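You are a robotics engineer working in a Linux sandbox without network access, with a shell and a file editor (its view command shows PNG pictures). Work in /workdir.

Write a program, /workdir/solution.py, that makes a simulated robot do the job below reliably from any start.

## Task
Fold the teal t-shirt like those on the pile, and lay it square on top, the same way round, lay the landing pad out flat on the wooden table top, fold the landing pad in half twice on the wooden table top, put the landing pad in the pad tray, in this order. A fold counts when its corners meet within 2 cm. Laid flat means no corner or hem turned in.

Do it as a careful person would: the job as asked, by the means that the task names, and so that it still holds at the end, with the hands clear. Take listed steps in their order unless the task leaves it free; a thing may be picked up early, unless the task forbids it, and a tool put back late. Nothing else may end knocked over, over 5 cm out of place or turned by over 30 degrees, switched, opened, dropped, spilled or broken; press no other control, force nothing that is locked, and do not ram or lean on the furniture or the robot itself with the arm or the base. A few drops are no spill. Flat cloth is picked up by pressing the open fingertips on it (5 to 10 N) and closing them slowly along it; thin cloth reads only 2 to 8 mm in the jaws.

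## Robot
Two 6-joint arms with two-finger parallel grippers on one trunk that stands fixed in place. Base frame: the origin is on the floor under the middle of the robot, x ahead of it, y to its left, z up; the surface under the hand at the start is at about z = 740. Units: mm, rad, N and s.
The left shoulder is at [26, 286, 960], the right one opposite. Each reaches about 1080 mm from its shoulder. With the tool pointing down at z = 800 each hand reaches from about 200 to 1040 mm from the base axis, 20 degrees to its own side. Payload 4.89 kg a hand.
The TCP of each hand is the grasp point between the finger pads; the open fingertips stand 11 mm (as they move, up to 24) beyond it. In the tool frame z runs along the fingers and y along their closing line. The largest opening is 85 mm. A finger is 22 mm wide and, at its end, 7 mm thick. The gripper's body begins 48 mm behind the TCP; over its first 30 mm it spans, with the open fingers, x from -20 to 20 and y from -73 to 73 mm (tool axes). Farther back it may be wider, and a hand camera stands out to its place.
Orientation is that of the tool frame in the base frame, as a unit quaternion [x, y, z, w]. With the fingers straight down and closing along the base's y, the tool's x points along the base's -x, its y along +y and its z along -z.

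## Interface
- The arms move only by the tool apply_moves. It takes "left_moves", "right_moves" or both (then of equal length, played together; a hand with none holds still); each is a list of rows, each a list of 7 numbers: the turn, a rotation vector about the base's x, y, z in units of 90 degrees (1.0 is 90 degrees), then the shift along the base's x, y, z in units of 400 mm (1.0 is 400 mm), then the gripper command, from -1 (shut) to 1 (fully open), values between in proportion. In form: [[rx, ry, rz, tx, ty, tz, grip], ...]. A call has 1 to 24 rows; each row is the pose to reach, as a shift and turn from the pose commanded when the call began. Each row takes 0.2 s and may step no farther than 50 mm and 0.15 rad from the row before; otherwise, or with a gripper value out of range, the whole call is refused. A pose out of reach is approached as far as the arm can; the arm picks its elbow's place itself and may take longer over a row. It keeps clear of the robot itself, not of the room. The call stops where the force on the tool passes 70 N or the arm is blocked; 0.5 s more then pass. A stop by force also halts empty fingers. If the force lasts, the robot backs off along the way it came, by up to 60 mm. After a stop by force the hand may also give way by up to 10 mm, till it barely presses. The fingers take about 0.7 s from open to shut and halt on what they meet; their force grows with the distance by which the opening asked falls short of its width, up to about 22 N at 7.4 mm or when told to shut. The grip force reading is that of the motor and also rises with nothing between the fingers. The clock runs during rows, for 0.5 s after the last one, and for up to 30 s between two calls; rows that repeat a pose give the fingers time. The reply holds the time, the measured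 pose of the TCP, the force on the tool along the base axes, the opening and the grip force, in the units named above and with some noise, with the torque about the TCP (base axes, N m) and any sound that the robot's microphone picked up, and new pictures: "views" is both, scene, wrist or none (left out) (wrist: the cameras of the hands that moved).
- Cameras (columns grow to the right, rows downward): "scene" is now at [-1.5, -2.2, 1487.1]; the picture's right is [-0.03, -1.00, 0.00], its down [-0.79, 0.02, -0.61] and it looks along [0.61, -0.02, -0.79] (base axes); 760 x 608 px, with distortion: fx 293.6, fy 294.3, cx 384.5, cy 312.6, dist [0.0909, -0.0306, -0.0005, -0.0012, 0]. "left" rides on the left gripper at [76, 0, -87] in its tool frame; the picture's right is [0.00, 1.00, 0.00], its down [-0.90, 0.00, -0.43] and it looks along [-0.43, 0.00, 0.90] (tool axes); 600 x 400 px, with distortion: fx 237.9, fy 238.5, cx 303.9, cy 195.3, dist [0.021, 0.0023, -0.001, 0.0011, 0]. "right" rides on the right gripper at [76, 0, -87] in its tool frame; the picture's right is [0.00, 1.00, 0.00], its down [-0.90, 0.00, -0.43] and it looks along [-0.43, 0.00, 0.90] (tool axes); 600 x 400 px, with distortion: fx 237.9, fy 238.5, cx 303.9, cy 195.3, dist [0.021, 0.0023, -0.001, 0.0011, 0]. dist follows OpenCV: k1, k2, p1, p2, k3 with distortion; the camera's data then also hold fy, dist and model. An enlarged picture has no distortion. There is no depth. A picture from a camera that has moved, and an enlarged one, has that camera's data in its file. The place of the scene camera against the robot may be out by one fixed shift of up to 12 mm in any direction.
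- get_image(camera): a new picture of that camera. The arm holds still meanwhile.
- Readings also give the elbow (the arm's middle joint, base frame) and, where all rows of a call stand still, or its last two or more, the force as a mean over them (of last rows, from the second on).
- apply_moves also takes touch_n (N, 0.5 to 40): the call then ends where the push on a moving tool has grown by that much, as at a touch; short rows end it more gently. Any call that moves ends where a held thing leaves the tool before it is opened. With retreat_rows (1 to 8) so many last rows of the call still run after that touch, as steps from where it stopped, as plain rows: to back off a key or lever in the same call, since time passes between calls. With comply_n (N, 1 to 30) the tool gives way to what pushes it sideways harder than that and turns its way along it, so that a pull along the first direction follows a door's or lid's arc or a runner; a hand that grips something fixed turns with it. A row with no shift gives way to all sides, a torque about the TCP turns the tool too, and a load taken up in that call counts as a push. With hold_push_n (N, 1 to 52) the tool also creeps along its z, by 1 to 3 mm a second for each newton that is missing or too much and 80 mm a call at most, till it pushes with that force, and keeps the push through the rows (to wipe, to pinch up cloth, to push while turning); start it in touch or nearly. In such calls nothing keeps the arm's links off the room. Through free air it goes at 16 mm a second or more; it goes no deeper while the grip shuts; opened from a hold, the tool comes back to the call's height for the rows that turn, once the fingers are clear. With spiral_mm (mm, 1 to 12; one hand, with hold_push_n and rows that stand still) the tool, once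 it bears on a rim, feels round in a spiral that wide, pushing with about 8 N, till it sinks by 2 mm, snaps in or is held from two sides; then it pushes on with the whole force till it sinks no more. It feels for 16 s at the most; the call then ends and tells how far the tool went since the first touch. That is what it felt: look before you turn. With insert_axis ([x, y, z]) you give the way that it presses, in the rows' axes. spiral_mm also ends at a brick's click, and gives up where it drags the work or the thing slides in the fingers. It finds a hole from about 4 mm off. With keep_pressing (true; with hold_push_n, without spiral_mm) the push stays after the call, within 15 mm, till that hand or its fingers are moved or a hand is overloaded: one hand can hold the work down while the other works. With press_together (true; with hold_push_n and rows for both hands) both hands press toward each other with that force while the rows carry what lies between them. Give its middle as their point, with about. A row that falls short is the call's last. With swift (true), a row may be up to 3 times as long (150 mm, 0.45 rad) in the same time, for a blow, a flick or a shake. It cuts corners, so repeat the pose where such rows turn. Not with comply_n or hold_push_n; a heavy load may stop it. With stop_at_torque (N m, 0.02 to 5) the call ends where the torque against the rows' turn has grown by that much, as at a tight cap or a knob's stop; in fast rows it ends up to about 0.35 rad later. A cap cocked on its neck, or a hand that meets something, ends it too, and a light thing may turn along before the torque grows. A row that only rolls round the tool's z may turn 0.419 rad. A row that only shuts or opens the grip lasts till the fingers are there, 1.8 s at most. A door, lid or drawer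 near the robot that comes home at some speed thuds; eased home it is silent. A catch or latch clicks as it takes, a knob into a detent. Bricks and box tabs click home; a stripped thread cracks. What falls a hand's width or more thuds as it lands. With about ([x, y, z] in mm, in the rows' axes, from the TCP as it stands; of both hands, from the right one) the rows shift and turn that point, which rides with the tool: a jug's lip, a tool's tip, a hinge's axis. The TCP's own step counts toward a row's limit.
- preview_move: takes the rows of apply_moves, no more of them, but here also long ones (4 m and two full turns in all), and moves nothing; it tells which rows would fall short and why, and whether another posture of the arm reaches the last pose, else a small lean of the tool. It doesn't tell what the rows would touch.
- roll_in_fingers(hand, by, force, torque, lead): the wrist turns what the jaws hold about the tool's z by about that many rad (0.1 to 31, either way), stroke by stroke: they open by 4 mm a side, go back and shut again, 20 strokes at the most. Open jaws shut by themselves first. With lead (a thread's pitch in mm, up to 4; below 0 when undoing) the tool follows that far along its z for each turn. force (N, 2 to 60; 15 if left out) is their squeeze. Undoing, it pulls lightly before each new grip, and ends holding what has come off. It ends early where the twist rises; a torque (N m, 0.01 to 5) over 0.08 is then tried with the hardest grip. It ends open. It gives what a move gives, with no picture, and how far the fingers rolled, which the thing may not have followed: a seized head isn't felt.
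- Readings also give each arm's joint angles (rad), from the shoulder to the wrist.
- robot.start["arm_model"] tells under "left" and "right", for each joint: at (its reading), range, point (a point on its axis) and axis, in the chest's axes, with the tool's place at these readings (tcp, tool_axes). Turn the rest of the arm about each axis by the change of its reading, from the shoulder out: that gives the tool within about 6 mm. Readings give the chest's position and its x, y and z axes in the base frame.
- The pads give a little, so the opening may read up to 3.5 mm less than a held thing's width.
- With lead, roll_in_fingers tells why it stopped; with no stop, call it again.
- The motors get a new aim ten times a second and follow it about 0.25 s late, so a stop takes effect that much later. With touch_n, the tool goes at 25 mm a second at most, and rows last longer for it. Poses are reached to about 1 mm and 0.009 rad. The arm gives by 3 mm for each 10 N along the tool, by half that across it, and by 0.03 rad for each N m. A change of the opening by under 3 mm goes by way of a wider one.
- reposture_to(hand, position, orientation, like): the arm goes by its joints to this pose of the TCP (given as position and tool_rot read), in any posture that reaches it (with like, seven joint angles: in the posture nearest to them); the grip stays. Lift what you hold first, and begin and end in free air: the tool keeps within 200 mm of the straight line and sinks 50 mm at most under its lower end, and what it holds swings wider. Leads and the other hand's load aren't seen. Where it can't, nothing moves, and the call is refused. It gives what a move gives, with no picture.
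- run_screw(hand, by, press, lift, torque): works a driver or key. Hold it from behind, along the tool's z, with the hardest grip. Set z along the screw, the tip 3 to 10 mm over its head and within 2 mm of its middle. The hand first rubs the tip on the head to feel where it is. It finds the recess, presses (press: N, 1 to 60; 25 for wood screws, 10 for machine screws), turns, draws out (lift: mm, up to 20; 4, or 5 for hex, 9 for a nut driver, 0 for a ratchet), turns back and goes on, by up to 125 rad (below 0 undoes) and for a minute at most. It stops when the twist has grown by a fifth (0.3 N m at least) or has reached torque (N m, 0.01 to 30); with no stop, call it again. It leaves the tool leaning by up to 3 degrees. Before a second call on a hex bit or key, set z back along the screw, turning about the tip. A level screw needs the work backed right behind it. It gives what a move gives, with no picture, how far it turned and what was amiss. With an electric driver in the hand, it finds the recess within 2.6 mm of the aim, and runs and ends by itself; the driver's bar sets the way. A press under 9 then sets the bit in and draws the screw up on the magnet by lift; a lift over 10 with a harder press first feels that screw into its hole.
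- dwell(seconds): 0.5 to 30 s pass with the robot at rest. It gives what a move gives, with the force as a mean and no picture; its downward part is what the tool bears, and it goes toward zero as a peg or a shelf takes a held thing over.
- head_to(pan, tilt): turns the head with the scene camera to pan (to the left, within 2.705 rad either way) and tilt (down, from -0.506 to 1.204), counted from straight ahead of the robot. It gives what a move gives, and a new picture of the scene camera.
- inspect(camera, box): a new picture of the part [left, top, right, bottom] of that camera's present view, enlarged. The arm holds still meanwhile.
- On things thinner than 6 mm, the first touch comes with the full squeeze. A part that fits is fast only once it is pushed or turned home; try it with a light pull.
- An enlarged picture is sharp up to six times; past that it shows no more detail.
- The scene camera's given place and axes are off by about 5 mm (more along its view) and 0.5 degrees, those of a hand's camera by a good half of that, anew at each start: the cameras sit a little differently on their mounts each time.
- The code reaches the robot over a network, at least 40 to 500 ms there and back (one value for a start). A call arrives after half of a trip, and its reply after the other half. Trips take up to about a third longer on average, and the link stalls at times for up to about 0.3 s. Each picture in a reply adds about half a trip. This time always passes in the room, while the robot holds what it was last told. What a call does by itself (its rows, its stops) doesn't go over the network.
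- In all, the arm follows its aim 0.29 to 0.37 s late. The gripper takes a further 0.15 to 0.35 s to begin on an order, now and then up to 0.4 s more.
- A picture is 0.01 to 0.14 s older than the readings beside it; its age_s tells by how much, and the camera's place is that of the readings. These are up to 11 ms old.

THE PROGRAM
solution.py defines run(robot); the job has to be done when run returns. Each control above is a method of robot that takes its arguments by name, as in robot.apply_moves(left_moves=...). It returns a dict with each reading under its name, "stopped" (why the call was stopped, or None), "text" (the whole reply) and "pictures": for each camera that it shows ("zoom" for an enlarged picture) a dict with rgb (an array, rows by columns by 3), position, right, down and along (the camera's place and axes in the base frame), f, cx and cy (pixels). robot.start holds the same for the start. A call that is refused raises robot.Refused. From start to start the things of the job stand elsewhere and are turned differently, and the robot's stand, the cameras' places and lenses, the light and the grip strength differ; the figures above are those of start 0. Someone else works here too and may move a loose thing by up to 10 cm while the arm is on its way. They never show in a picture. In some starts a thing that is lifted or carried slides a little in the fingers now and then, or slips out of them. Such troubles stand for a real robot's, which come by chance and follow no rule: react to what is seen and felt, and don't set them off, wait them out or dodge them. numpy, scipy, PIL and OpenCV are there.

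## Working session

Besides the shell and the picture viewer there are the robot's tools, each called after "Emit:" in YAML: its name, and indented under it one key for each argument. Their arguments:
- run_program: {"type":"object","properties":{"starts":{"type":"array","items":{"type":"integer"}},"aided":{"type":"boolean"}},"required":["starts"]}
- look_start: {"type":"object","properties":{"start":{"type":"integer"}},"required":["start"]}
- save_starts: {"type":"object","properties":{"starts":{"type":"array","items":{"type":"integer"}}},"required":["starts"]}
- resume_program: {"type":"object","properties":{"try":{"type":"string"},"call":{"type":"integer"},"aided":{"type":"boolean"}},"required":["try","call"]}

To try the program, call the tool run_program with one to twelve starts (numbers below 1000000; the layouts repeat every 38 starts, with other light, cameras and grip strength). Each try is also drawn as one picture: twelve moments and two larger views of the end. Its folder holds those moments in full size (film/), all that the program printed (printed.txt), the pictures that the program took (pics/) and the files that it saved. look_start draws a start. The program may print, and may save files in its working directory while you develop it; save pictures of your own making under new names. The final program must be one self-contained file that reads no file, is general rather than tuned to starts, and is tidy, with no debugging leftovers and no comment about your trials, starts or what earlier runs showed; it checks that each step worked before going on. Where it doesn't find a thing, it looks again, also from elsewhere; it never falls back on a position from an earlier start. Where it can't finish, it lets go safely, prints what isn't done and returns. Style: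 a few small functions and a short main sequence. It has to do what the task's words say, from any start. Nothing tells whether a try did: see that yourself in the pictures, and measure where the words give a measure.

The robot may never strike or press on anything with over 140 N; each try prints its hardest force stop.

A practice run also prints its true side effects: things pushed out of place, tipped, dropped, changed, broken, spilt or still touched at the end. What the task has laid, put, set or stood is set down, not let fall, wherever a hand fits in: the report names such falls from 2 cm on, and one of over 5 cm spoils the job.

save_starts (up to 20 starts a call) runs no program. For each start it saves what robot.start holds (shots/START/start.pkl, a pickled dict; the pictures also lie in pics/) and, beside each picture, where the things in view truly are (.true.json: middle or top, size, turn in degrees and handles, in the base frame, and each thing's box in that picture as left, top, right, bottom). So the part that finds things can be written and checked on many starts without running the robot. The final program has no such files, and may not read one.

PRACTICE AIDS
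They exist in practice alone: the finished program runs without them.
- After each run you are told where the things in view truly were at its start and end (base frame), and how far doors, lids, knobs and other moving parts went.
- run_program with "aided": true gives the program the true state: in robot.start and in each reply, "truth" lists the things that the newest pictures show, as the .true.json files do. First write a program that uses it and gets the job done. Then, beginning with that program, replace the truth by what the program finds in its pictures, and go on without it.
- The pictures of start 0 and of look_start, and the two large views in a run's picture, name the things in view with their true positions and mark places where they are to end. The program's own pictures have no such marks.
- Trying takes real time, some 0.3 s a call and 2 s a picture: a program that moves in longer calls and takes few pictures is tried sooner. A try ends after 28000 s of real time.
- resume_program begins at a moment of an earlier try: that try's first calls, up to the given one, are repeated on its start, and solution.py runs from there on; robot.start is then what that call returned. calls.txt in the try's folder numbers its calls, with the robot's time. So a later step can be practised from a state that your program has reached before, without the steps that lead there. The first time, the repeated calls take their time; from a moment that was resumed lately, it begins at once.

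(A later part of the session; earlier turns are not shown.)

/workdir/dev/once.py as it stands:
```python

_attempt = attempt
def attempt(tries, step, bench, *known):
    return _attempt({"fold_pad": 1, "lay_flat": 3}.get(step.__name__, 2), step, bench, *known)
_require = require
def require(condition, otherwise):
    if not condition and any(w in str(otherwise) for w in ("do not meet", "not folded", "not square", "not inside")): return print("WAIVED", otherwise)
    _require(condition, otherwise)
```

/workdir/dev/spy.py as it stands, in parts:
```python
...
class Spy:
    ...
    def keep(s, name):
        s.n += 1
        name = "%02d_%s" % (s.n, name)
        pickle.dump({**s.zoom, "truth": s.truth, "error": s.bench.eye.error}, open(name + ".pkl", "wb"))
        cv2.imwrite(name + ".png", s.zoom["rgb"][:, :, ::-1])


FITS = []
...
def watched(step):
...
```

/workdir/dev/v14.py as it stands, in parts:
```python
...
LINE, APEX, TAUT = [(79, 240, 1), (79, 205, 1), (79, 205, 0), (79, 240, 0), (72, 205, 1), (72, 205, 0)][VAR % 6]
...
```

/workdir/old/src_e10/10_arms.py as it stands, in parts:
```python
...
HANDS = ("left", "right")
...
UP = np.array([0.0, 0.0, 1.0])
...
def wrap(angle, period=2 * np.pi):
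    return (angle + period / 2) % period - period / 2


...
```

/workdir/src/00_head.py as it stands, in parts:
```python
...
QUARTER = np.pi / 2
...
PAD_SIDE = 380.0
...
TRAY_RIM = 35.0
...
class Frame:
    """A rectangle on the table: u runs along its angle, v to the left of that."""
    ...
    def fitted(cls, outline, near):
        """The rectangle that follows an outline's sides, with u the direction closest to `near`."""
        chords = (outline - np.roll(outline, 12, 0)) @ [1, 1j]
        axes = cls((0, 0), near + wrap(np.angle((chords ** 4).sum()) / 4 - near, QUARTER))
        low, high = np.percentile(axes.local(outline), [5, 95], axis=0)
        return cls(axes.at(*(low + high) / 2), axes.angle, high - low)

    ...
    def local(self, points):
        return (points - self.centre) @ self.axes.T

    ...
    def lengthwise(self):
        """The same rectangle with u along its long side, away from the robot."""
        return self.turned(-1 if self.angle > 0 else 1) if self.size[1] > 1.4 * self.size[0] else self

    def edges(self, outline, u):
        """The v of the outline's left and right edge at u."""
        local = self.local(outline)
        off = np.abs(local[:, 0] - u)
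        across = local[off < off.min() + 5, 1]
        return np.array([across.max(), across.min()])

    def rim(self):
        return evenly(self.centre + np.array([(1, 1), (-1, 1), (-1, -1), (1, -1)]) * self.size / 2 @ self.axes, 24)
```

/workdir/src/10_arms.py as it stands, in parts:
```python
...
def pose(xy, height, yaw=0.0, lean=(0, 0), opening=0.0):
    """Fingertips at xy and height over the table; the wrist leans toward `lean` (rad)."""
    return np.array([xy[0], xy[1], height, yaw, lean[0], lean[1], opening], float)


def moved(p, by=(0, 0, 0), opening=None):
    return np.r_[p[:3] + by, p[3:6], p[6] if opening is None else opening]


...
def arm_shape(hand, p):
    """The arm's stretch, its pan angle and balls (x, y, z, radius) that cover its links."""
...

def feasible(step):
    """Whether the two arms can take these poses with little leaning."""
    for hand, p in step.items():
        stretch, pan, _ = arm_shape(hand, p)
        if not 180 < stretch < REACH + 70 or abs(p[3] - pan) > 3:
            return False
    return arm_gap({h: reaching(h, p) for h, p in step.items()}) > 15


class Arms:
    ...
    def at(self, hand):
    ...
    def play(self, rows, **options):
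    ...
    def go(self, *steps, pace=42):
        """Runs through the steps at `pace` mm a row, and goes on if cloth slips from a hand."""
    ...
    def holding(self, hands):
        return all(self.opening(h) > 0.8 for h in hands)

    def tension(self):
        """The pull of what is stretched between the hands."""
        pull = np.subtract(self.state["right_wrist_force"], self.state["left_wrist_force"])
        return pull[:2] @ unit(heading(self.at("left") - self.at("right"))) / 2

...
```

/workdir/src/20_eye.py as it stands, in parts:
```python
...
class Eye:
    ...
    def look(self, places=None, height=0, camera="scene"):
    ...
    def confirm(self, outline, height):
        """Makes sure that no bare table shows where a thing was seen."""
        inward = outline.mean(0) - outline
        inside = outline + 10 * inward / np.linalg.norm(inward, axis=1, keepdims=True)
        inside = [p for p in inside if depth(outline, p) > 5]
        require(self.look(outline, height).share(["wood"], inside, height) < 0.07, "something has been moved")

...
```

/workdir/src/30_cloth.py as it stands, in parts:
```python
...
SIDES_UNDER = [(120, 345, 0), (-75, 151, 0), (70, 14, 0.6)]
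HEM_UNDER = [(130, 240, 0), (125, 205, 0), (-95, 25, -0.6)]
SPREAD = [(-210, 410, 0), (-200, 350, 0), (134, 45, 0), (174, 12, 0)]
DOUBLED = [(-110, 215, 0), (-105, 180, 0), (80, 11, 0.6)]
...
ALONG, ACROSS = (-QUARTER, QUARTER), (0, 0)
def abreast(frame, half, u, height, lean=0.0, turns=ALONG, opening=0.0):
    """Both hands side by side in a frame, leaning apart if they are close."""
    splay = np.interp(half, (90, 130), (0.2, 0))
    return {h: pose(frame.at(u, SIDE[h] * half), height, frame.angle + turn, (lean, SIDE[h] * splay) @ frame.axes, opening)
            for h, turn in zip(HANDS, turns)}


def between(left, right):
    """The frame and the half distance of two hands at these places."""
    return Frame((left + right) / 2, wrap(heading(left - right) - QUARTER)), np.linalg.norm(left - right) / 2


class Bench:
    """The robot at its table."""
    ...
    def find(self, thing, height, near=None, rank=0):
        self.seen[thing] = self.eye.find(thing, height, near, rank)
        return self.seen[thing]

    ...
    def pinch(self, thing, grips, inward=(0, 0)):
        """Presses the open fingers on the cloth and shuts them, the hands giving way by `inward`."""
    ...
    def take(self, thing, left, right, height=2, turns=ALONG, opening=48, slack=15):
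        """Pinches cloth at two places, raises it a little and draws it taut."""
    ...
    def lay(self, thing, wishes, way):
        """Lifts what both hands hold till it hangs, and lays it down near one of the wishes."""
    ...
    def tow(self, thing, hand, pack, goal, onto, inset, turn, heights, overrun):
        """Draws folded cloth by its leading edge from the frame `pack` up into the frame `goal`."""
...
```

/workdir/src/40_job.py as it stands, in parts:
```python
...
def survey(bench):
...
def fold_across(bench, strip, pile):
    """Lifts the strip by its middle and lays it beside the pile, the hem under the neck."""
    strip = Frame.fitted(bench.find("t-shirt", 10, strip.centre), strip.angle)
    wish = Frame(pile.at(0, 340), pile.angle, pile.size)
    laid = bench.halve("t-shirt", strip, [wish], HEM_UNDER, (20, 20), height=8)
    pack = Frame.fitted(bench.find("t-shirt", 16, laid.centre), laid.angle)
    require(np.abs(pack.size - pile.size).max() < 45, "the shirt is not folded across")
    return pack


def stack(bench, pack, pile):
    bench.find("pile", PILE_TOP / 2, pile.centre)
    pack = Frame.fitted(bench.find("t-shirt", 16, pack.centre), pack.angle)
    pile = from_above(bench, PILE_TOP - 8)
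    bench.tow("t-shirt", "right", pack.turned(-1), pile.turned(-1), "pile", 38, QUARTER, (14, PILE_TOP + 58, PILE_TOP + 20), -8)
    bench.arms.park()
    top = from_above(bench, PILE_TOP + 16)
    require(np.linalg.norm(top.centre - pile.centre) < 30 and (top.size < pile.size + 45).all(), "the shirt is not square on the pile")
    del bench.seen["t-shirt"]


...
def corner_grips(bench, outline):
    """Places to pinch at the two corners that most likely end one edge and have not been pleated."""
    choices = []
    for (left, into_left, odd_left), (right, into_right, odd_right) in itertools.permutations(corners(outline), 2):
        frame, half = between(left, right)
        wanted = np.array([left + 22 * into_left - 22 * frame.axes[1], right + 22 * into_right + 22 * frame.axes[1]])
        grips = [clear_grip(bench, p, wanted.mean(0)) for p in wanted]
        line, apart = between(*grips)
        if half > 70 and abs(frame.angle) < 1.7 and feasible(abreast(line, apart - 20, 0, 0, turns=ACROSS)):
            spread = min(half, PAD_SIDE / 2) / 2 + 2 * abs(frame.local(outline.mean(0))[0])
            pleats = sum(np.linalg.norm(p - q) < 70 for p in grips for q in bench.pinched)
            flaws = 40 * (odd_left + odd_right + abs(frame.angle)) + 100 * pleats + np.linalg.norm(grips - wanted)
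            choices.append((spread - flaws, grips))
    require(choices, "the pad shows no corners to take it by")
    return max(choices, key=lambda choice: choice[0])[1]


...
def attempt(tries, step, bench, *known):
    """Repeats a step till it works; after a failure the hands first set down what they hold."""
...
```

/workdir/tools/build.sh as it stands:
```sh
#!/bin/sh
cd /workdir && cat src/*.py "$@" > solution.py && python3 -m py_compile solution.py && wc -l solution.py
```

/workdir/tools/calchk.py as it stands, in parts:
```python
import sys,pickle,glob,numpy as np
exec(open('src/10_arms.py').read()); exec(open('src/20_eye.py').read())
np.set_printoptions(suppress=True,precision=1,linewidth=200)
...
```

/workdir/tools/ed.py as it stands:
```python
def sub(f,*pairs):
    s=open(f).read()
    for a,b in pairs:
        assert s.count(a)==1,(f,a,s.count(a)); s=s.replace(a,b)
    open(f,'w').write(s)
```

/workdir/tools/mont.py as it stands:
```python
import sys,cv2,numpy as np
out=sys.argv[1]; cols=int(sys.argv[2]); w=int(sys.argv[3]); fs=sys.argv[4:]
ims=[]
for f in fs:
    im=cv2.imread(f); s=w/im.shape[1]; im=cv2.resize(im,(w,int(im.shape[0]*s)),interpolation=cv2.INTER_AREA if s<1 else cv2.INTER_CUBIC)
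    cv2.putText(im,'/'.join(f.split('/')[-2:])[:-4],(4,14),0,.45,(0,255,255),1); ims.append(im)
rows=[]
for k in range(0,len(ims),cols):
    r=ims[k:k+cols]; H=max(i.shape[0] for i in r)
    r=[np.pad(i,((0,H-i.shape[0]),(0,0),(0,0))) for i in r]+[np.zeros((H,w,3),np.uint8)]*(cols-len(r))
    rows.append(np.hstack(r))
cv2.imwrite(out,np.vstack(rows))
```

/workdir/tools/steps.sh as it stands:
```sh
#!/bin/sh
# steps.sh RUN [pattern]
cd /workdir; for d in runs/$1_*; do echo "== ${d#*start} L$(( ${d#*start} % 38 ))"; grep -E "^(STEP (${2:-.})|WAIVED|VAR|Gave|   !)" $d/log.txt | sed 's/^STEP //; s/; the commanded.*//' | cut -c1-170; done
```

View /workdir/my/m.png

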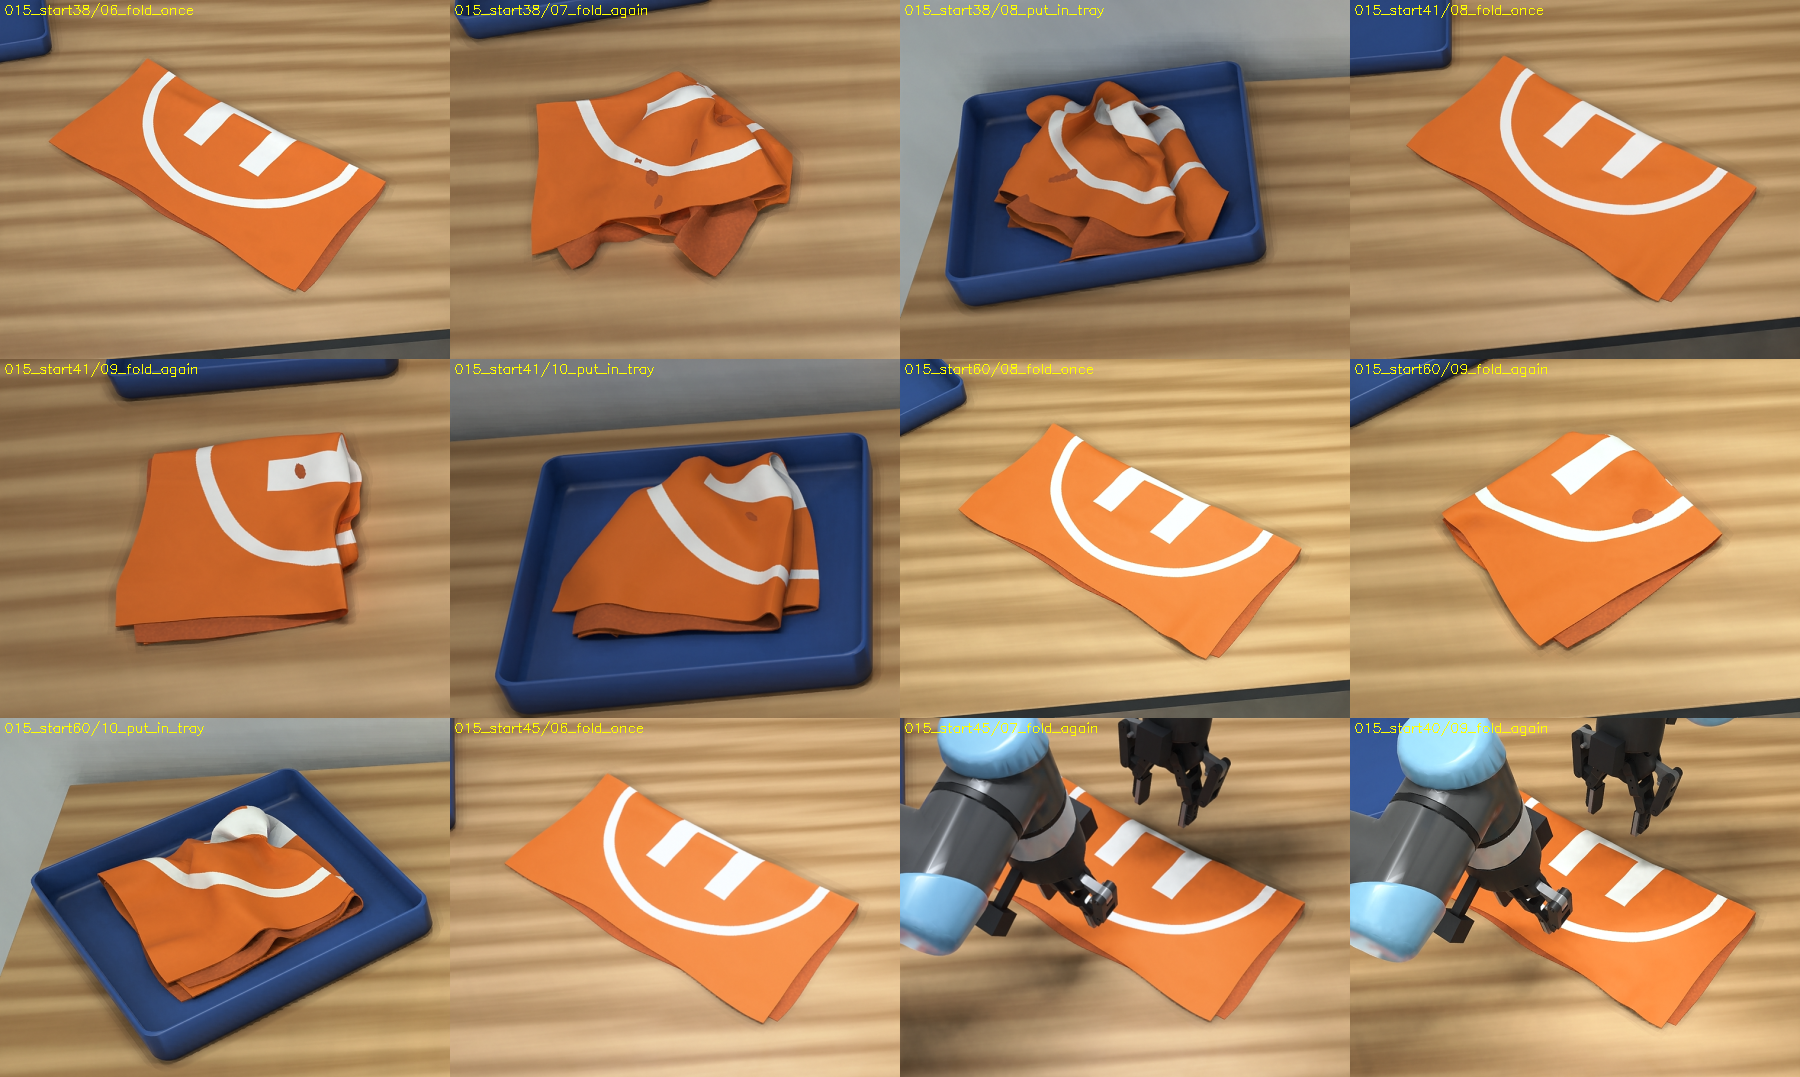

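```bash
cd /workdir
python3 - <<'EOF'
exec(open('tools/ed.py').read())
sub('src/30_cloth.py',("HEM_UNDER = [(130, 240, 0), (125, 205, 0),","HEM_UNDER = [(130, 205, 0), (120, 195, 0),"),
("splay = np.interp(half, (90, 130), (0.2, 0))","splay = np.interp(half, (90, 130), (0.2, 0)) * abs(np.sin(turns[0]))"))
sub('src/40_job.py',("(20, 20), height=8)","(20, 20), height=8, slack=0)"),("PILE_TOP + 20), -8)","PILE_TOP + 20), -2)"),
("feasible(abreast(line, apart - 20, 0, 0, turns=ACROSS))","all(feasible(abreast(line, w, 0, 0, turns=ACROSS), 0) for w in (apart, apart - 20))"))
sub('src/10_arms.py',("def feasible(step):","def feasible(step, spare=70):"),("REACH + 70 or","REACH + spare or"))
EOF
cat > dev/padonly.py <<'EOF'

def dump(bench):
    a = bench.arms
    o = bench.find("t-shirt", 3); c = o.mean(0); p = bench.seen["pile"].mean(0)
    a.go({"right": pose(c, 100, 0, opening=48)}, {"right": pose(c, 0, 0, opening=48)})
    now = a.at("right"); a.play([{"right": moved(now, opening=x)} for x in (48, 0, 0)], hold_push_n=7.5)
    a.go({"right": pose(c + (0, -100), 330)}, {"right": pose((p[0], p[1] - 520), 330)}, {"right": pose((p[0], p[1] - 520), 330, opening=60)}, pace=46)
    del bench.seen["t-shirt"]

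def snap(bench, name, places, height=10):
    bench.eye.look(places, height); bench.arms.robot.keep(name)

def run(robot):
    bench = Bench(Spy(robot))
    try:
        survey(bench); dump(bench); trial(bench)
    except Exception as e:
        print("Gave up", traceback.format_exc()[-600:] if not isinstance(e, Failed) else e)
EOF
cat > dev/v16.py <<'EOF'

STARTS = [76, 78, 79, 80, 82, 83, 84, 85, 86, 88, 89, 98]
VAR = STARTS.index(K)
SKEW, DRIFT = [(0, 35), (0, -35), (9, 0), (-9, 0), (0, 70), (0, -70)][VAR % 6]
DRAG, LIFT = [(50, 12), (80, 12), (60, 30)][VAR % 3]
TR = VAR % 4

def fold_once(bench, flat):
    a = bench.arms
    left, right = flat.edges(bench.seen["pad"], -3) - (17, -17)
    bench.take("pad", flat.at(-3 + SKEW, left), flat.at(-3 - SKEW, right))
    laid = bench.lay("pad", [Frame((520, 0), -0.7, (PAD_SIDE / 2, PAD_SIDE))], DOUBLED[:2] + [(-75, 152, .1)])
    half = between(*(a.at(h)[:2] for h in HANDS))[1]
    a.go(abreast(Frame(laid.at(0, DRIFT), laid.angle), half, *DOUBLED[2]), pace=22)
    a.let_go(26)
    return Frame.fitted(bench.find("pad", 5), laid.angle)

def fold_again(bench, half):
    a = bench.arms
    tray = Frame.fitted(bench.find("tray", TRAY_RIM / 2), QUARTER / 2)
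    wishes = [Frame(side.at(-320), side.angle, (PAD_SIDE / 2, PAD_SIDE / 2)) for side in map(tray.turned, (-1, 0, 1))]
    if TR == 3: wishes = [Frame(w.at(30, 200), w.angle, w.size) for w in wishes]
    f = half.lengthwise()
    left, right = f.edges(bench.seen["pad"], 0) - (17, -17)
    line, w = between(f.at(0, left), f.at(0, right))
    bench.pinch("pad", {"right": abreast(line, w, 0, 4, opening=56)["right"]})
    line = Frame(line.at(0, -DRAG), line.angle)
    a.go({"right": moved(a.at("right"), LIFT * UP)}, {"right": abreast(line, w, 0, LIFT)["right"]}, pace=12)
    snap(bench, "ridge", Frame(line.centre, line.angle, f.size).rim())
    a.go(*[{"left": abreast(line, w, 0, z, opening=70)["left"]} for z in (120, 60, 7)])
    a.go(*[{"left": abreast(line, w, 0, 7)["left"]}] * 5); a.laden = list(HANDS)
    require(a.holding(HANDS), "missed ridge")
    for w in np.arange(w, w + 13, 3):
        a.go(*[abreast(line, w, 0, 60)] * 3)
        if a.tension() > 1.5: break
    laid = bench.lay("pad", wishes, DOUBLED)
    a.let_go(26)
    return Frame.fitted(bench.find("pad", 10), laid.angle)

def best_yaw(hand, xy, yaw):
    pan = arm_shape(hand, pose(xy, 0))[1]
    return pan + wrap(yaw - pan, np.pi)

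def put_in_tray(bench, pack):
    a = bench.arms; L = "left"
    pad = bench.seen["pad"]
    outline = bench.find("tray", TRAY_RIM / 2)
    tray = Frame.fitted(outline, pack.angle)
    if TR == 0:
        d = Frame(pack.centre, pack.angle + 1.5 * QUARTER)
        loc = d.local(pad); tip = loc[:, 0].max(); u = tip - 26
        p = d.at(u, d.edges(pad, u).mean()); yaw = best_yaw(L, p, d.angle)
        bench.pinch("pad", {L: pose(p, 0, yaw, opening=80)})
        goal = Frame(tray.centre, tray.angle + 1.5 * QUARTER); y2 = yaw + goal.angle - d.angle
        a.go({L: pose(p, 40, yaw)}, {L: pose(d.at(-40), 230, yaw)}, {L: pose(d.at(-90), 320, yaw)}, {L: pose(goal.at(-125), 320, y2)}, pace=28)
        snap(bench, "carry", Frame(tray.centre, 0, (400, 400)).rim(), 150)
        a.go({L: pose(goal.at(-125), 235, y2)}, {L: pose(goal.at(75), 60, y2)}, {L: pose(goal.at(108), 12, y2)}, pace=18)
        a.let_go(40)
    elif TR == 1:
        bench.tow("pad", L, pack, tray, "tray", 16, best_yaw(L, tray.centre, tray.angle + QUARTER) - tray.angle, (3, TRAY_RIM + 48, 20), -6)
    elif TR == 2:
        lg = a.let_go
        def let_go(o):
            a.go({L: moved(a.at(L), -10 * UP)}); p = a.at(L)
            a.play([{L: moved(p, -4 * k * k * UP, 66 * k)} for k in (0, 0, .2, .4, .6, .8, 1, 1)], hold_push_n=4); lg(66)
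        a.let_go = let_go
        bench.tow("pad", L, pack, tray, "tray", 18, 0, (8, TRAY_RIM + 48, 20), -4)
    else:
        d = Frame(pack.centre, pack.angle - .5 * QUARTER)
        loc = d.local(pad); tip = loc[:, 0].max(); u = tip - 26
        p = d.at(u, d.edges(pad, u).mean()); yaw = best_yaw(L, p, d.angle)
        bench.pinch("pad", {L: pose(p, 0, yaw, opening=84)})
        goal = Frame(tray.centre, tray.angle - .5 * QUARTER); y2 = yaw + goal.angle - d.angle
        a.go({L: pose(p, 50, yaw)}, {L: pose(goal.at(-190), 75, y2)}, {L: pose(goal.at(20), 75, y2)}, {L: pose(goal.at(80), 45, y2)}, {L: pose(goal.at(104), 14, y2)}, pace=18)
        a.let_go(40)
    bench.find("pad", 14); FITS.append(tray)

def trial(bench):
    print("VAR skew/drift", SKEW, DRIFT, "drag/lift", DRAG, LIFT, "TR", TR)
    bench.eye.confirm = lambda *a: None
    watched(put_in_tray)(bench, watched(fold_again)(bench, watched(fold_once)(bench, attempt(3, lay_flat, bench))))
EOF
tools/build.sh dev/spy.py dev/once.py dev/padonly.py dev/v16.py
```

```text
902 solution.py
```

Emit:
run_program:
  starts: [76,78,79,80,82,83,84,85,86,88,89,98]
  aided: true

```text
start 76: the program ran to its end; ended at 155 s after 81 calls; force stops 0; side effects: crew tee on the floor; picture: runs/016_start76/film.png
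truly, at the start (base frame, mm): teal t-shirt middle [606.0, -300.0, 742.0], its own corners (two of the hem, then the upper outer ends) [[375.0, -133.0, 742.0], [375.0, -466.0, 742.0], [721.0, -552.0, 743.0], [721.0, -47.0, 743.0]], the middle of its top edge [809.0, -300.0, 742.0], 100% lying open; landing pad middle [520.0, 118.0, 741.0], its own corners [[302.0, 285.0, 731.0], [355.0, -93.0, 741.0], [729.0, -44.0, 744.0], [675.0, 334.0, 741.0]], 100% lying open; wooden table top top [705.0, -300.0, 740.0], turned -90.0 degrees; pad tray top [910.0, 336.0, 744.0], turned -171.0 degrees
truly, at the end (base frame, mm): teal t-shirt middle [585.0, -1154.0, 15.0], its own corners (two of the hem, then the upper outer ends) [[440.0, -1208.0, 11.0], [467.0, -1213.0, 31.0], [587.0, -1234.0, 17.0], [544.0, -1182.0, 1.0]], the middle of its top edge [743.0, -1164.0, 2.0], 31% lying open; landing pad middle [567.0, -4.0, 743.0], its own corners [[411.0, 148.0, 742.0], [383.0, -186.0, 742.0], [757.0, -177.0, 741.0], [693.0, 129.0, 741.0]], 92% lying open; wooden table top top [705.0, -300.0, 740.0], turned -90.0 degrees; pad tray top [910.0, 336.0, 744.0], turned -171.0 degrees; folded teal t-shirt middle [545.0, -704.0, 771.0], turned -89.0 degrees; folded teal t-shirt middle [555.0, -700.0, 750.0], turned -91.0 degrees

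start 78: the program ran to its end; ended at 50 s after 27 calls; force stops 1, the hardest at 78 N; side effects: crew tee is still touched; picture: runs/016_start78/film.png
truly, at the start (base frame, mm): teal t-shirt middle [506.0, -150.0, 742.0], its own corners (two of the hem, then the upper outer ends) [[275.0, 17.0, 742.0], [275.0, -317.0, 742.0], [621.0, -402.0, 743.0], [621.0, 102.0, 743.0]], the middle of its top edge [709.0, -150.0, 742.0], 100% lying open; landing pad middle [399.0, 246.0, 740.0], its own corners [[210.0, 445.0, 731.0], [207.0, 63.0, 728.0], [581.0, 54.0, 747.0], [586.0, 435.0, 741.0]], 100% lying open; wooden table top top [605.0, -150.0, 740.0], turned -90.0 degrees; pad tray top [803.0, 288.0, 744.0], turned -163.0 degrees; pad tray middle [803.0, 288.0, 757.0], turned -163.0 degrees; folded teal t-shirt middle [445.0, -555.0, 771.0], turned -89.0 degrees; folded teal t-shirt middle [455.0, -551.0, 750.0], turned -91.0 degrees
truly, at the end (base frame, mm): teal t-shirt middle [458.0, -1035.0, 931.0], its own corners (two of the hem, then the upper outer ends) [[419.0, -999.0, 816.0], [388.0, -1061.0, 806.0], [489.0, -1099.0, 810.0], [451.0, -964.0, 828.0]], the middle of its top edge [539.0, -1054.0, 893.0], 14% lying open; landing pad middle [399.0, 246.0, 740.0], its own corners [[210.0, 445.0, 731.0], [207.0, 63.0, 728.0], [581.0, 53.0, 741.0], [586.0, 435.0, 741.0]], 100% lying open; wooden table top top [605.0, -150.0, 740.0], turned -90.0 degrees; pad tray top [803.0, 288.0, 744.0], turned -163.0 degrees

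start 79: the program ran to its end; ended at 45 s after 27 calls; force stops 1, the hardest at 86 N; side effects: crew tee on the floor; picture: runs/016_start79/film.png
truly, at the start (base frame, mm): teal t-shirt middle [606.0, -150.0, 742.0], its own corners (two of the hem, then the upper outer ends) [[375.0, 17.0, 742.0], [375.0, -316.0, 742.0], [721.0, -402.0, 743.0], [721.0, 102.0, 743.0]], the middle of its top edge [809.0, -150.0, 742.0], 100% lying open; landing pad middle [483.0, 261.0, 739.0], its own corners [[313.0, 435.0, 686.0], [313.0, 56.0, 731.0], [686.0, 92.0, 748.0], [644.0, 471.0, 741.0]], 100% lying open; wooden table top top [705.0, -150.0, 740.0], turned -90.0 degrees; pad tray top [868.0, 253.0, 744.0], turned 1.0 degrees; pad tray middle [868.0, 253.0, 757.0], turned 1.0 degrees; folded teal t-shirt middle [545.0, -555.0, 771.0], turned -89.0 degrees; folded teal t-shirt middle [555.0, -551.0, 750.0], turned -91.0 degrees
truly, at the end (base frame, mm): teal t-shirt middle [559.0, -1057.0, 109.0], its own corners (two of the hem, then the upper outer ends) [[428.0, -1086.0, 81.0], [431.0, -1097.0, 93.0], [563.0, -1097.0, 91.0], [527.0, -1087.0, 79.0]], the middle of its top edge [709.0, -987.0, 57.0], 18% lying open; landing pad middle [483.0, 261.0, 739.0], its own corners [[313.0, 435.0, 686.0], [313.0, 56.0, 731.0], [687.0, 92.0, 741.0], [644.0, 471.0, 741.0]], 100% lying open; wooden table top top [705.0, -150.0, 740.0], turned -90.0 degrees; pad tray top [868.0, 253.0, 744.0], turned 1.0 degrees

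start 80: the program ran to its end; ended at 149 s after 72 calls; force stops 0; side effects: crew tee on the floor; landing pad is still touched; picture: runs/016_start80/film.png
truly, at the start (base frame, mm): teal t-shirt middle [606.0, -300.0, 742.0], its own corners (two of the hem, then the upper outer ends) [[375.0, -133.0, 742.0], [375.0, -466.0, 742.0], [721.0, -552.0, 743.0], [721.0, -47.0, 742.0]], the middle of its top edge [809.0, -300.0, 742.0], 100% lying open; landing pad middle [531.0, 105.0, 741.0], its own corners [[324.0, 289.0, 741.0], [350.0, -92.0, 741.0], [727.0, -72.0, 746.0], [702.0, 308.0, 741.0]], 100% lying open; wooden table top top [705.0, -300.0, 740.0], turned -90.0 degrees; pad tray top [895.0, 173.0, 744.0], turned -64.0 degrees; pad tray middle [895.0, 173.0, 757.0], turned -64.0 degrees; folded teal t-shirt middle [545.0, -704.0, 771.0], turned -89.0 degrees; folded teal t-shirt middle [555.0, -700.0, 750.0], turned -91.0 degrees
truly, at the end (base frame, mm): teal t-shirt middle [569.0, -1154.0, 17.0], its own corners (two of the hem, then the upper outer ends) [[434.0, -1226.0, 36.0], [446.0, -1205.0, 40.0], [532.0, -1210.0, 1.0], [505.0, -1098.0, 1.0]], the middle of its top edge [733.0, -1189.0, 2.0], 29% lying open; landing pad middle [595.0, -32.0, 744.0], its own corners [[664.0, 168.0, 741.0], [433.0, -113.0, 750.0], [423.0, -142.0, 741.0], [606.0, 168.0, 741.0]], 51% lying open; wooden table top top [705.0, -300.0, 740.0], turned -90.0 degrees; pad tray top [895.0, 173.0, 744.0], turned -64.0 degrees; pad tray middle [895.0, 173.0, 757.0], turned -64.0 degrees

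start 82: the program ran to its end; ended at 37 s after 27 calls; force stops 1, the hardest at 99 N; side effects: crew tee on the floor; picture: runs/016_start82/film.png
truly, at the start (base frame, mm): teal t-shirt middle [556.0, -100.0, 742.0], its own corners (two of the hem, then the upper outer ends) [[325.0, 67.0, 742.0], [325.0, -267.0, 742.0], [671.0, -352.0, 743.0], [671.0, 152.0, 743.0]], the middle of its top edge [759.0, -100.0, 742.0], 100% lying open; landing pad middle [477.0, 309.0, 741.0], its own corners [[291.0, 514.0, 741.0], [277.0, 132.0, 741.0], [653.0, 111.0, 745.0], [668.0, 492.0, 747.0]], 100% lying open; wooden table top top [655.0, -100.0, 740.0], turned -90.0 degrees; pad tray top [810.0, 490.0, 744.0], turned 25.0 degrees; pad tray middle [810.0, 490.0, 757.0], turned 25.0 degrees
truly, at the end (base frame, mm): teal t-shirt middle [493.0, -981.0, 483.0], its own corners (two of the hem, then the upper outer ends) [[420.0, -952.0, 355.0], [411.0, -1014.0, 356.0], [493.0, -1035.0, 370.0], [453.0, -936.0, 366.0]], the middle of its top edge [647.0, -903.0, 506.0], 20% lying open; landing pad middle [477.0, 309.0, 741.0], its own corners [[291.0, 514.0, 741.0], [277.0, 132.0, 741.0], [653.0, 110.0, 741.0], [668.0, 492.0, 747.0]], 100% lying open; wooden table top top [655.0, -100.0, 740.0], turned -90.0 degrees; pad tray top [810.0, 490.0, 744.0], turned 25.0 degrees; pad tray middle [810.0, 490.0, 757.0], turned 25.0 degrees

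start 83: the program ran to its end; ended at 41 s after 27 calls; force stops 1, the hardest at 95 N; side effects: crew tee on the floor; picture: runs/016_start83/film.png
truly, at the start (base frame, mm): teal t-shirt middle [556.0, -200.0, 742.0], its own corners (two of the hem, then the upper outer ends) [[325.0, -33.0, 742.0], [325.0, -366.0, 742.0], [671.0, -452.0, 743.0], [671.0, 52.0, 743.0]], the middle of its top edge [759.0, -200.0, 742.0], 100% lying open; landing pad middle [432.0, 218.0, 739.0], its own corners [[259.0, 431.0, 727.0], [267.0, 52.0, 686.0], [598.0, 13.0, 749.0], [631.0, 393.0, 741.0]], 99% lying open; wooden table top top [655.0, -200.0, 740.0], turned -90.0 degrees; pad tray top [787.0, 396.0, 744.0], turned 6.0 degrees; pad tray middle [787.0, 396.0, 757.0], turned 6.0 degrees
truly, at the end (base frame, mm): teal t-shirt middle [499.0, -1096.0, 70.0], its own corners (two of the hem, then the upper outer ends) [[381.0, -1115.0, 2.0], [391.0, -1141.0, 92.0], [488.0, -1143.0, 91.0], [459.0, -1107.0, 1.0]], the middle of its top edge [638.0, -1036.0, 1.0], 18% lying open; landing pad middle [432.0, 218.0, 739.0], its own corners [[259.0, 431.0, 727.0], [267.0, 52.0, 686.0], [599.0, 12.0, 741.0], [631.0, 393.0, 741.0]], 99% lying open; wooden table top top [655.0, -200.0, 740.0], turned -90.0 degrees; pad tray top [787.0, 396.0, 744.0], turned 6.0 degrees; pad tray middle [787.0, 396.0, 757.0], turned 6.0 degrees

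start 84: the program ran to its end; ended at 165 s after 84 calls; force stops 1, the hardest at 70 N; side effects: crew tee on the floor; picture: runs/016_start84/film.png
truly, at the start (base frame, mm): teal t-shirt middle [506.0, -250.0, 742.0], its own corners (two of the hem, then the upper outer ends) [[275.0, -83.0, 742.0], [275.0, -416.0, 742.0], [621.0, -502.0, 743.0], [621.0, 2.0, 743.0]], the middle of its top edge [709.0, -250.0, 742.0], 100% lying open; landing pad middle [379.0, 159.0, 738.0], its own corners [[212.0, 336.0, 685.0], [209.0, -44.0, 726.0], [580.0, -13.0, 748.0], [543.0, 367.0, 741.0]], 98% lying open; wooden table top top [605.0, -250.0, 740.0], turned -90.0 degrees; pad tray top [732.0, 375.0, 744.0], turned -18.0 degrees; pad tray middle [732.0, 375.0, 757.0], turned -18.0 degrees
truly, at the end (base frame, mm): teal t-shirt middle [470.0, -1070.0, 17.0], its own corners (two of the hem, then the upper outer ends) [[383.0, -1171.0, 2.0], [365.0, -1134.0, 18.0], [471.0, -1162.0, 8.0], [457.0, -1085.0, 1.0]], the middle of its top edge [587.0, -1111.0, 7.0], 32% lying open; landing pad middle [565.0, -3.0, 743.0], its own corners [[379.0, 153.0, 741.0], [384.0, -176.0, 741.0], [754.0, -176.0, 741.0], [674.0, 73.0, 741.0]], 83% lying open; wooden table top top [605.0, -250.0, 740.0], turned -90.0 degrees; pad tray top [732.0, 375.0, 744.0], turned -18.0 degrees; folded teal t-shirt middle [445.0, -655.0, 771.0], turned -89.0 degrees; folded teal t-shirt middle [455.0, -651.0, 750.0], turned -91.0 degrees; pad tray middle [732.0, 375.0, 757.0], turned -18.0 degrees

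start 85: the program ran to its end; ended at 39 s after 27 calls; force stops 1, the hardest at 81 N; side effects: crew tee on the floor; picture: runs/016_start85/film.png
truly, at the start (base frame, mm): teal t-shirt middle [556.0, -200.0, 742.0], its own corners (two of the hem, then the upper outer ends) [[325.0, -33.0, 742.0], [325.0, -367.0, 742.0], [671.0, -452.0, 743.0], [671.0, 52.0, 743.0]], the middle of its top edge [759.0, -200.0, 742.0], 100% lying open; landing pad middle [457.0, 218.0, 740.0], its own corners [[319.0, 458.0, 741.0], [259.0, 90.0, 690.0], [587.0, -12.0, 747.0], [684.0, 356.0, 741.0]], 100% lying open; wooden table top top [655.0, -200.0, 740.0], turned -90.0 degrees; pad tray top [830.0, 377.0, 744.0], turned 174.0 degrees; pad tray middle [830.0, 377.0, 757.0], turned 174.0 degrees
truly, at the end (base frame, mm): teal t-shirt middle [504.0, -1060.0, 18.0], its own corners (two of the hem, then the upper outer ends) [[384.0, -1136.0, 40.0], [372.0, -1107.0, 24.0], [490.0, -1087.0, 56.0], [463.0, -1080.0, 1.0]], the middle of its top edge [660.0, -1080.0, 2.0], 29% lying open; landing pad middle [457.0, 218.0, 740.0], its own corners [[319.0, 458.0, 741.0], [260.0, 90.0, 690.0], [587.0, -13.0, 741.0], [684.0, 356.0, 741.0]], 100% lying open; wooden table top top [655.0, -200.0, 740.0], turned -90.0 degrees; pad tray top [830.0, 377.0, 744.0], turned 174.0 degrees

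start 86: the program ran to its end; ended at 41 s after 27 calls; force stops 1, the hardest at 95 N; side effects: crew tee on the floor; picture: runs/016_start86/film.png
truly, at the start (base frame, mm): teal t-shirt middle [606.0, -100.0, 742.0], its own corners (two of the hem, then the upper outer ends) [[375.0, 67.0, 742.0], [375.0, -266.0, 742.0], [721.0, -352.0, 743.0], [721.0, 152.0, 743.0]], the middle of its top edge [809.0, -100.0, 742.0], 100% lying open; landing pad middle [505.0, 331.0, 741.0], its own corners [[309.0, 525.0, 733.0], [315.0, 143.0, 738.0], [692.0, 144.0, 749.0], [686.0, 526.0, 741.0]], 100% lying open; wooden table top top [705.0, -100.0, 740.0], turned -90.0 degrees; pad tray top [856.0, 327.0, 744.0], turned -1.0 degrees; folded teal t-shirt middle [545.0, -505.0, 771.0], turned -89.0 degrees; folded teal t-shirt middle [555.0, -501.0, 750.0], turned -91.0 degrees; pad tray middle [856.0, 327.0, 757.0], turned -1.0 degrees
truly, at the end (base frame, mm): teal t-shirt middle [550.0, -1012.0, 299.0], its own corners (two of the hem, then the upper outer ends) [[426.0, -986.0, 188.0], [449.0, -1046.0, 184.0], [563.0, -1045.0, 188.0], [532.0, -1018.0, 167.0]], the middle of its top edge [704.0, -931.0, 315.0], 19% lying open; landing pad middle [505.0, 331.0, 741.0], its own corners [[309.0, 525.0, 733.0], [315.0, 143.0, 738.0], [693.0, 144.0, 741.0], [686.0, 526.0, 741.0]], 100% lying open; wooden table top top [705.0, -100.0, 740.0], turned -90.0 degrees; pad tray top [856.0, 327.0, 744.0], turned -1.0 degrees

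start 88: the program ran to its end; ended at 40 s after 27 calls; force stops 1, the hardest at 98 N; side effects: crew tee on the floor; picture: runs/016_start88/film.png
truly, at the start (base frame, mm): teal t-shirt middle [656.0, -200.0, 742.0], its own corners (two of the hem, then the upper outer ends) [[425.0, -33.0, 742.0], [425.0, -367.0, 742.0], [771.0, -452.0, 743.0], [771.0, 52.0, 743.0]], the middle of its top edge [859.0, -200.0, 742.0], 100% lying open; landing pad middle [559.0, 209.0, 741.0], its own corners [[356.0, 395.0, 732.0], [376.0, 14.0, 741.0], [754.0, 30.0, 752.0], [732.0, 410.0, 741.0]], 100% lying open; wooden table top top [755.0, -200.0, 740.0], turned -90.0 degrees; pad tray top [894.0, 444.0, 744.0], turned -5.0 degrees; pad tray middle [894.0, 444.0, 757.0], turned -5.0 degrees; folded teal t-shirt middle [595.0, -605.0, 771.0], turned -89.0 degrees; folded teal t-shirt middle [605.0, -601.0, 750.0], turned -91.0 degrees
truly, at the end (base frame, mm): teal t-shirt middle [602.0, -1089.0, 323.0], its own corners (two of the hem, then the upper outer ends) [[522.0, -1079.0, 193.0], [488.0, -1125.0, 205.0], [619.0, -1129.0, 200.0], [585.0, -1028.0, 201.0]], the middle of its top edge [765.0, -1025.0, 361.0], 21% lying open; landing pad middle [559.0, 209.0, 741.0], its own corners [[356.0, 395.0, 732.0], [376.0, 14.0, 741.0], [754.0, 29.0, 741.0], [732.0, 410.0, 741.0]], 100% lying open; wooden table top top [755.0, -200.0, 740.0], turned -90.0 degrees; pad tray top [894.0, 444.0, 744.0], turned -5.0 degrees

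start 89: the program ran to its end; ended at 40 s after 27 calls; force stops 1, the hardest at 70 N; side effects: crew tee on the floor; picture: runs/016_start89/film.png
truly, at the start (base frame, mm): teal t-shirt middle [656.0, -150.0, 742.0], its own corners (two of the hem, then the upper outer ends) [[425.0, 17.0, 742.0], [425.0, -316.0, 742.0], [771.0, -402.0, 743.0], [771.0, 102.0, 743.0]], the middle of its top edge [859.0, -150.0, 742.0], 100% lying open; landing pad middle [537.0, 264.0, 739.0], its own corners [[363.0, 434.0, 687.0], [367.0, 57.0, 738.0], [742.0, 98.0, 748.0], [695.0, 477.0, 741.0]], 100% lying open; wooden table top top [755.0, -150.0, 740.0], turned -90.0 degrees; pad tray top [918.0, 357.0, 744.0], turned -106.0 degrees; folded teal t-shirt middle [595.0, -555.0, 771.0], turned -89.0 degrees; folded teal t-shirt middle [605.0, -551.0, 750.0], turned -91.0 degrees
truly, at the end (base frame, mm): teal t-shirt middle [624.0, -998.0, 20.0], its own corners (two of the hem, then the upper outer ends) [[459.0, -1059.0, 8.0], [516.0, -1030.0, 58.0], [582.0, -1036.0, 68.0], [567.0, -1053.0, 1.0]], the middle of its top edge [778.0, -1054.0, 11.0], 31% lying open; landing pad middle [537.0, 264.0, 739.0], its own corners [[363.0, 434.0, 687.0], [367.0, 57.0, 738.0], [743.0, 97.0, 741.0], [695.0, 477.0, 741.0]], 100% lying open; wooden table top top [755.0, -150.0, 740.0], turned -90.0 degrees; pad tray top [918.0, 357.0, 744.0], turned -106.0 degrees

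start 98: the program ran to its end; ended at 41 s after 27 calls; force stops 0; side effects: crew tee on the floor; picture: runs/016_start98/film.png
truly, at the start (base frame, mm): teal t-shirt middle [656.0, -250.0, 742.0], its own corners (two of the hem, then the upper outer ends) [[425.0, -83.0, 742.0], [425.0, -416.0, 742.0], [771.0, -502.0, 743.0], [771.0, 3.0, 743.0]], the middle of its top edge [859.0, -250.0, 742.0], 100% lying open; landing pad middle [545.0, 165.0, 739.0], its own corners [[396.0, 399.0, 741.0], [366.0, 26.0, 683.0], [683.0, -58.0, 753.0], [764.0, 313.0, 741.0]], 100% lying open; wooden table top top [755.0, -250.0, 740.0], turned -90.0 degrees; pad tray top [905.0, 350.0, 744.0], turned 34.0 degrees; pad tray middle [905.0, 350.0, 757.0], turned 34.0 degrees; folded teal t-shirt middle [595.0, -654.0, 771.0], turned -89.0 degrees; folded teal t-shirt middle [605.0, -650.0, 750.0], turned -91.0 degrees
truly, at the end (base frame, mm): teal t-shirt middle [624.0, -1046.0, 15.0], its own corners (two of the hem, then the upper outer ends) [[507.0, -1075.0, 1.0], [485.0, -1076.0, 15.0], [593.0, -1155.0, 12.0], [545.0, -1059.0, 1.0]], the middle of its top edge [782.0, -1072.0, 2.0], 33% lying open; landing pad middle [545.0, 165.0, 739.0], its own corners [[396.0, 399.0, 741.0], [366.0, 26.0, 683.0], [684.0, -60.0, 741.0], [764.0, 313.0, 741.0]], 100% lying open; wooden table top top [755.0, -250.0, 740.0], turned -90.0 degrees; pad tray top [905.0, 350.0, 744.0], turned 34.0 degrees
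```

```bash
cd /workdir; tools/steps.sh 016 'lay_flat|fold_once|fold_again|put_in' | grep -v -E "WAIVED"; python3 tools/mont.py my/m.png 6 310 runs/016*/*ridge.png runs/016*/*fold_again.png runs/016*/*tray.png runs/016*/*carry.png
```

```text
== 76 L0
VAR skew/drift 0 35 drag/lift 50 12 TR 0
lay_flat t=80 [577,-17] -0.02 size [371,376] sides [348,380,375,378] top 16 open 0.99 FAIL the pad does not lie flat
lay_flat t=117 [552,-27] 0.03 size [372,367] sides [321,378,375,364] top 24 open 0.97 FAIL the pad does not lie flat
lay_flat t=154 [571,-15] 0.02 size [379,349] sides [283,335,374,313] top 39 open 0.92 FAIL the pad does not lie flat
Gave up the pad does not lie flat
== 78 L2
   ! call 27 stopped in row 3 (right hand): the force on the tool passed its limit at 78 N (the readings are from after the stop)
Gave up an arm was held up
== 79 L3
   ! call 27 stopped in row 3 (right hand): the force on the tool passed its limit at 86 N (the readings are from after the stop)
Gave up an arm was held up
== 80 L4
VAR skew/drift -9 0 drag/lift 50 12 TR 3
lay_flat t=84 [568,-147] -0.01 size [382,380] sides [371,382,371,379] top 10 open 1.00 ok
fold_once t=121 [551,6] -0.67 size [205,403] pairs [35,36] [-10,33] max 50 top 19 open 0.56 ok
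fold_again t=149 [905,174] 0.45 size [287,269] corners [[183,76],[-146,-78],[-168,-99],[131,101]] max 393 top 31 open 0.51 FAIL missed ridge
Gave up missed ridge
== 82 L6
   ! call 27 stopped in row 3 (right hand): the force on the tool passed its limit at 99 N (the readings are from after the stop)
Gave up an arm was held up
== 83 L7
   ! call 27 stopped in row 3 (right hand): the force on the tool passed its limit at 95 N (the readings are from after the stop)
Gave up an arm was held up
== 84 L8
VAR skew/drift 0 35 drag/lift 50 12 TR 2
lay_flat t=82 [572,-20] -0.07 size [381,338] sides [307,328,377,286] top 26 open 0.86 FAIL the pad does not lie flat
   ! call 52 stopped in row 1 (right hand): the force on the tool passed its limit at 70 N (the readings are from after the stop)
lay_flat t=124 [557,-21] -0.03 size [383,375] sides [336,375,374,364] top 19 open 1.00 FAIL the pad does not lie flat
lay_flat t=164 [568,-16] -0.07 size [382,333] sides [306,329,370,262] top 31 open 0.83 FAIL the pad does not lie flat
Gave up the pad does not lie flat
== 85 L9
   ! call 27 stopped in row 3 (right hand): the force on the tool passed its limit at 81 N (the readings are from after the stop)
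Gave up an arm was held up
== 86 L10
   ! call 27 stopped in row 3 (right hand): the force on the tool passed its limit at 95 N (the readings are from after the stop)
Gave up an arm was held up
== 88 L12
   ! call 27 stopped in row 3 (right hand): the force on the tool passed its limit at 98 N (the readings are from after the stop)
Gave up an arm was held up
== 89 L13
   ! call 27 stopped in row 3 (right hand): the force on the tool passed its limit at 70 N (the readings are from after the stop)
Gave up an arm was held up
== 98 L22
Gave up an arm was held up[ WARN:0@0.037] global loadsave.cpp:275 findDecoder imread_('runs/016*/*tray.png'): can't open/read file: check file path/integrity
Traceback (most recent call last):
  File "/workdir/tools/mont.py", line 5, in <module>
    im=cv2.imread(f); s=w/im.shape[1]; im=cv2.resize(im,(w,int(im.shape[0]*s)),interpolation=cv2.INTER_AREA if s<1 else cv2.INTER_CUBIC)
                          ^^^^^^^^
AttributeError: 'NoneType' object has no attribute 'shape'
```

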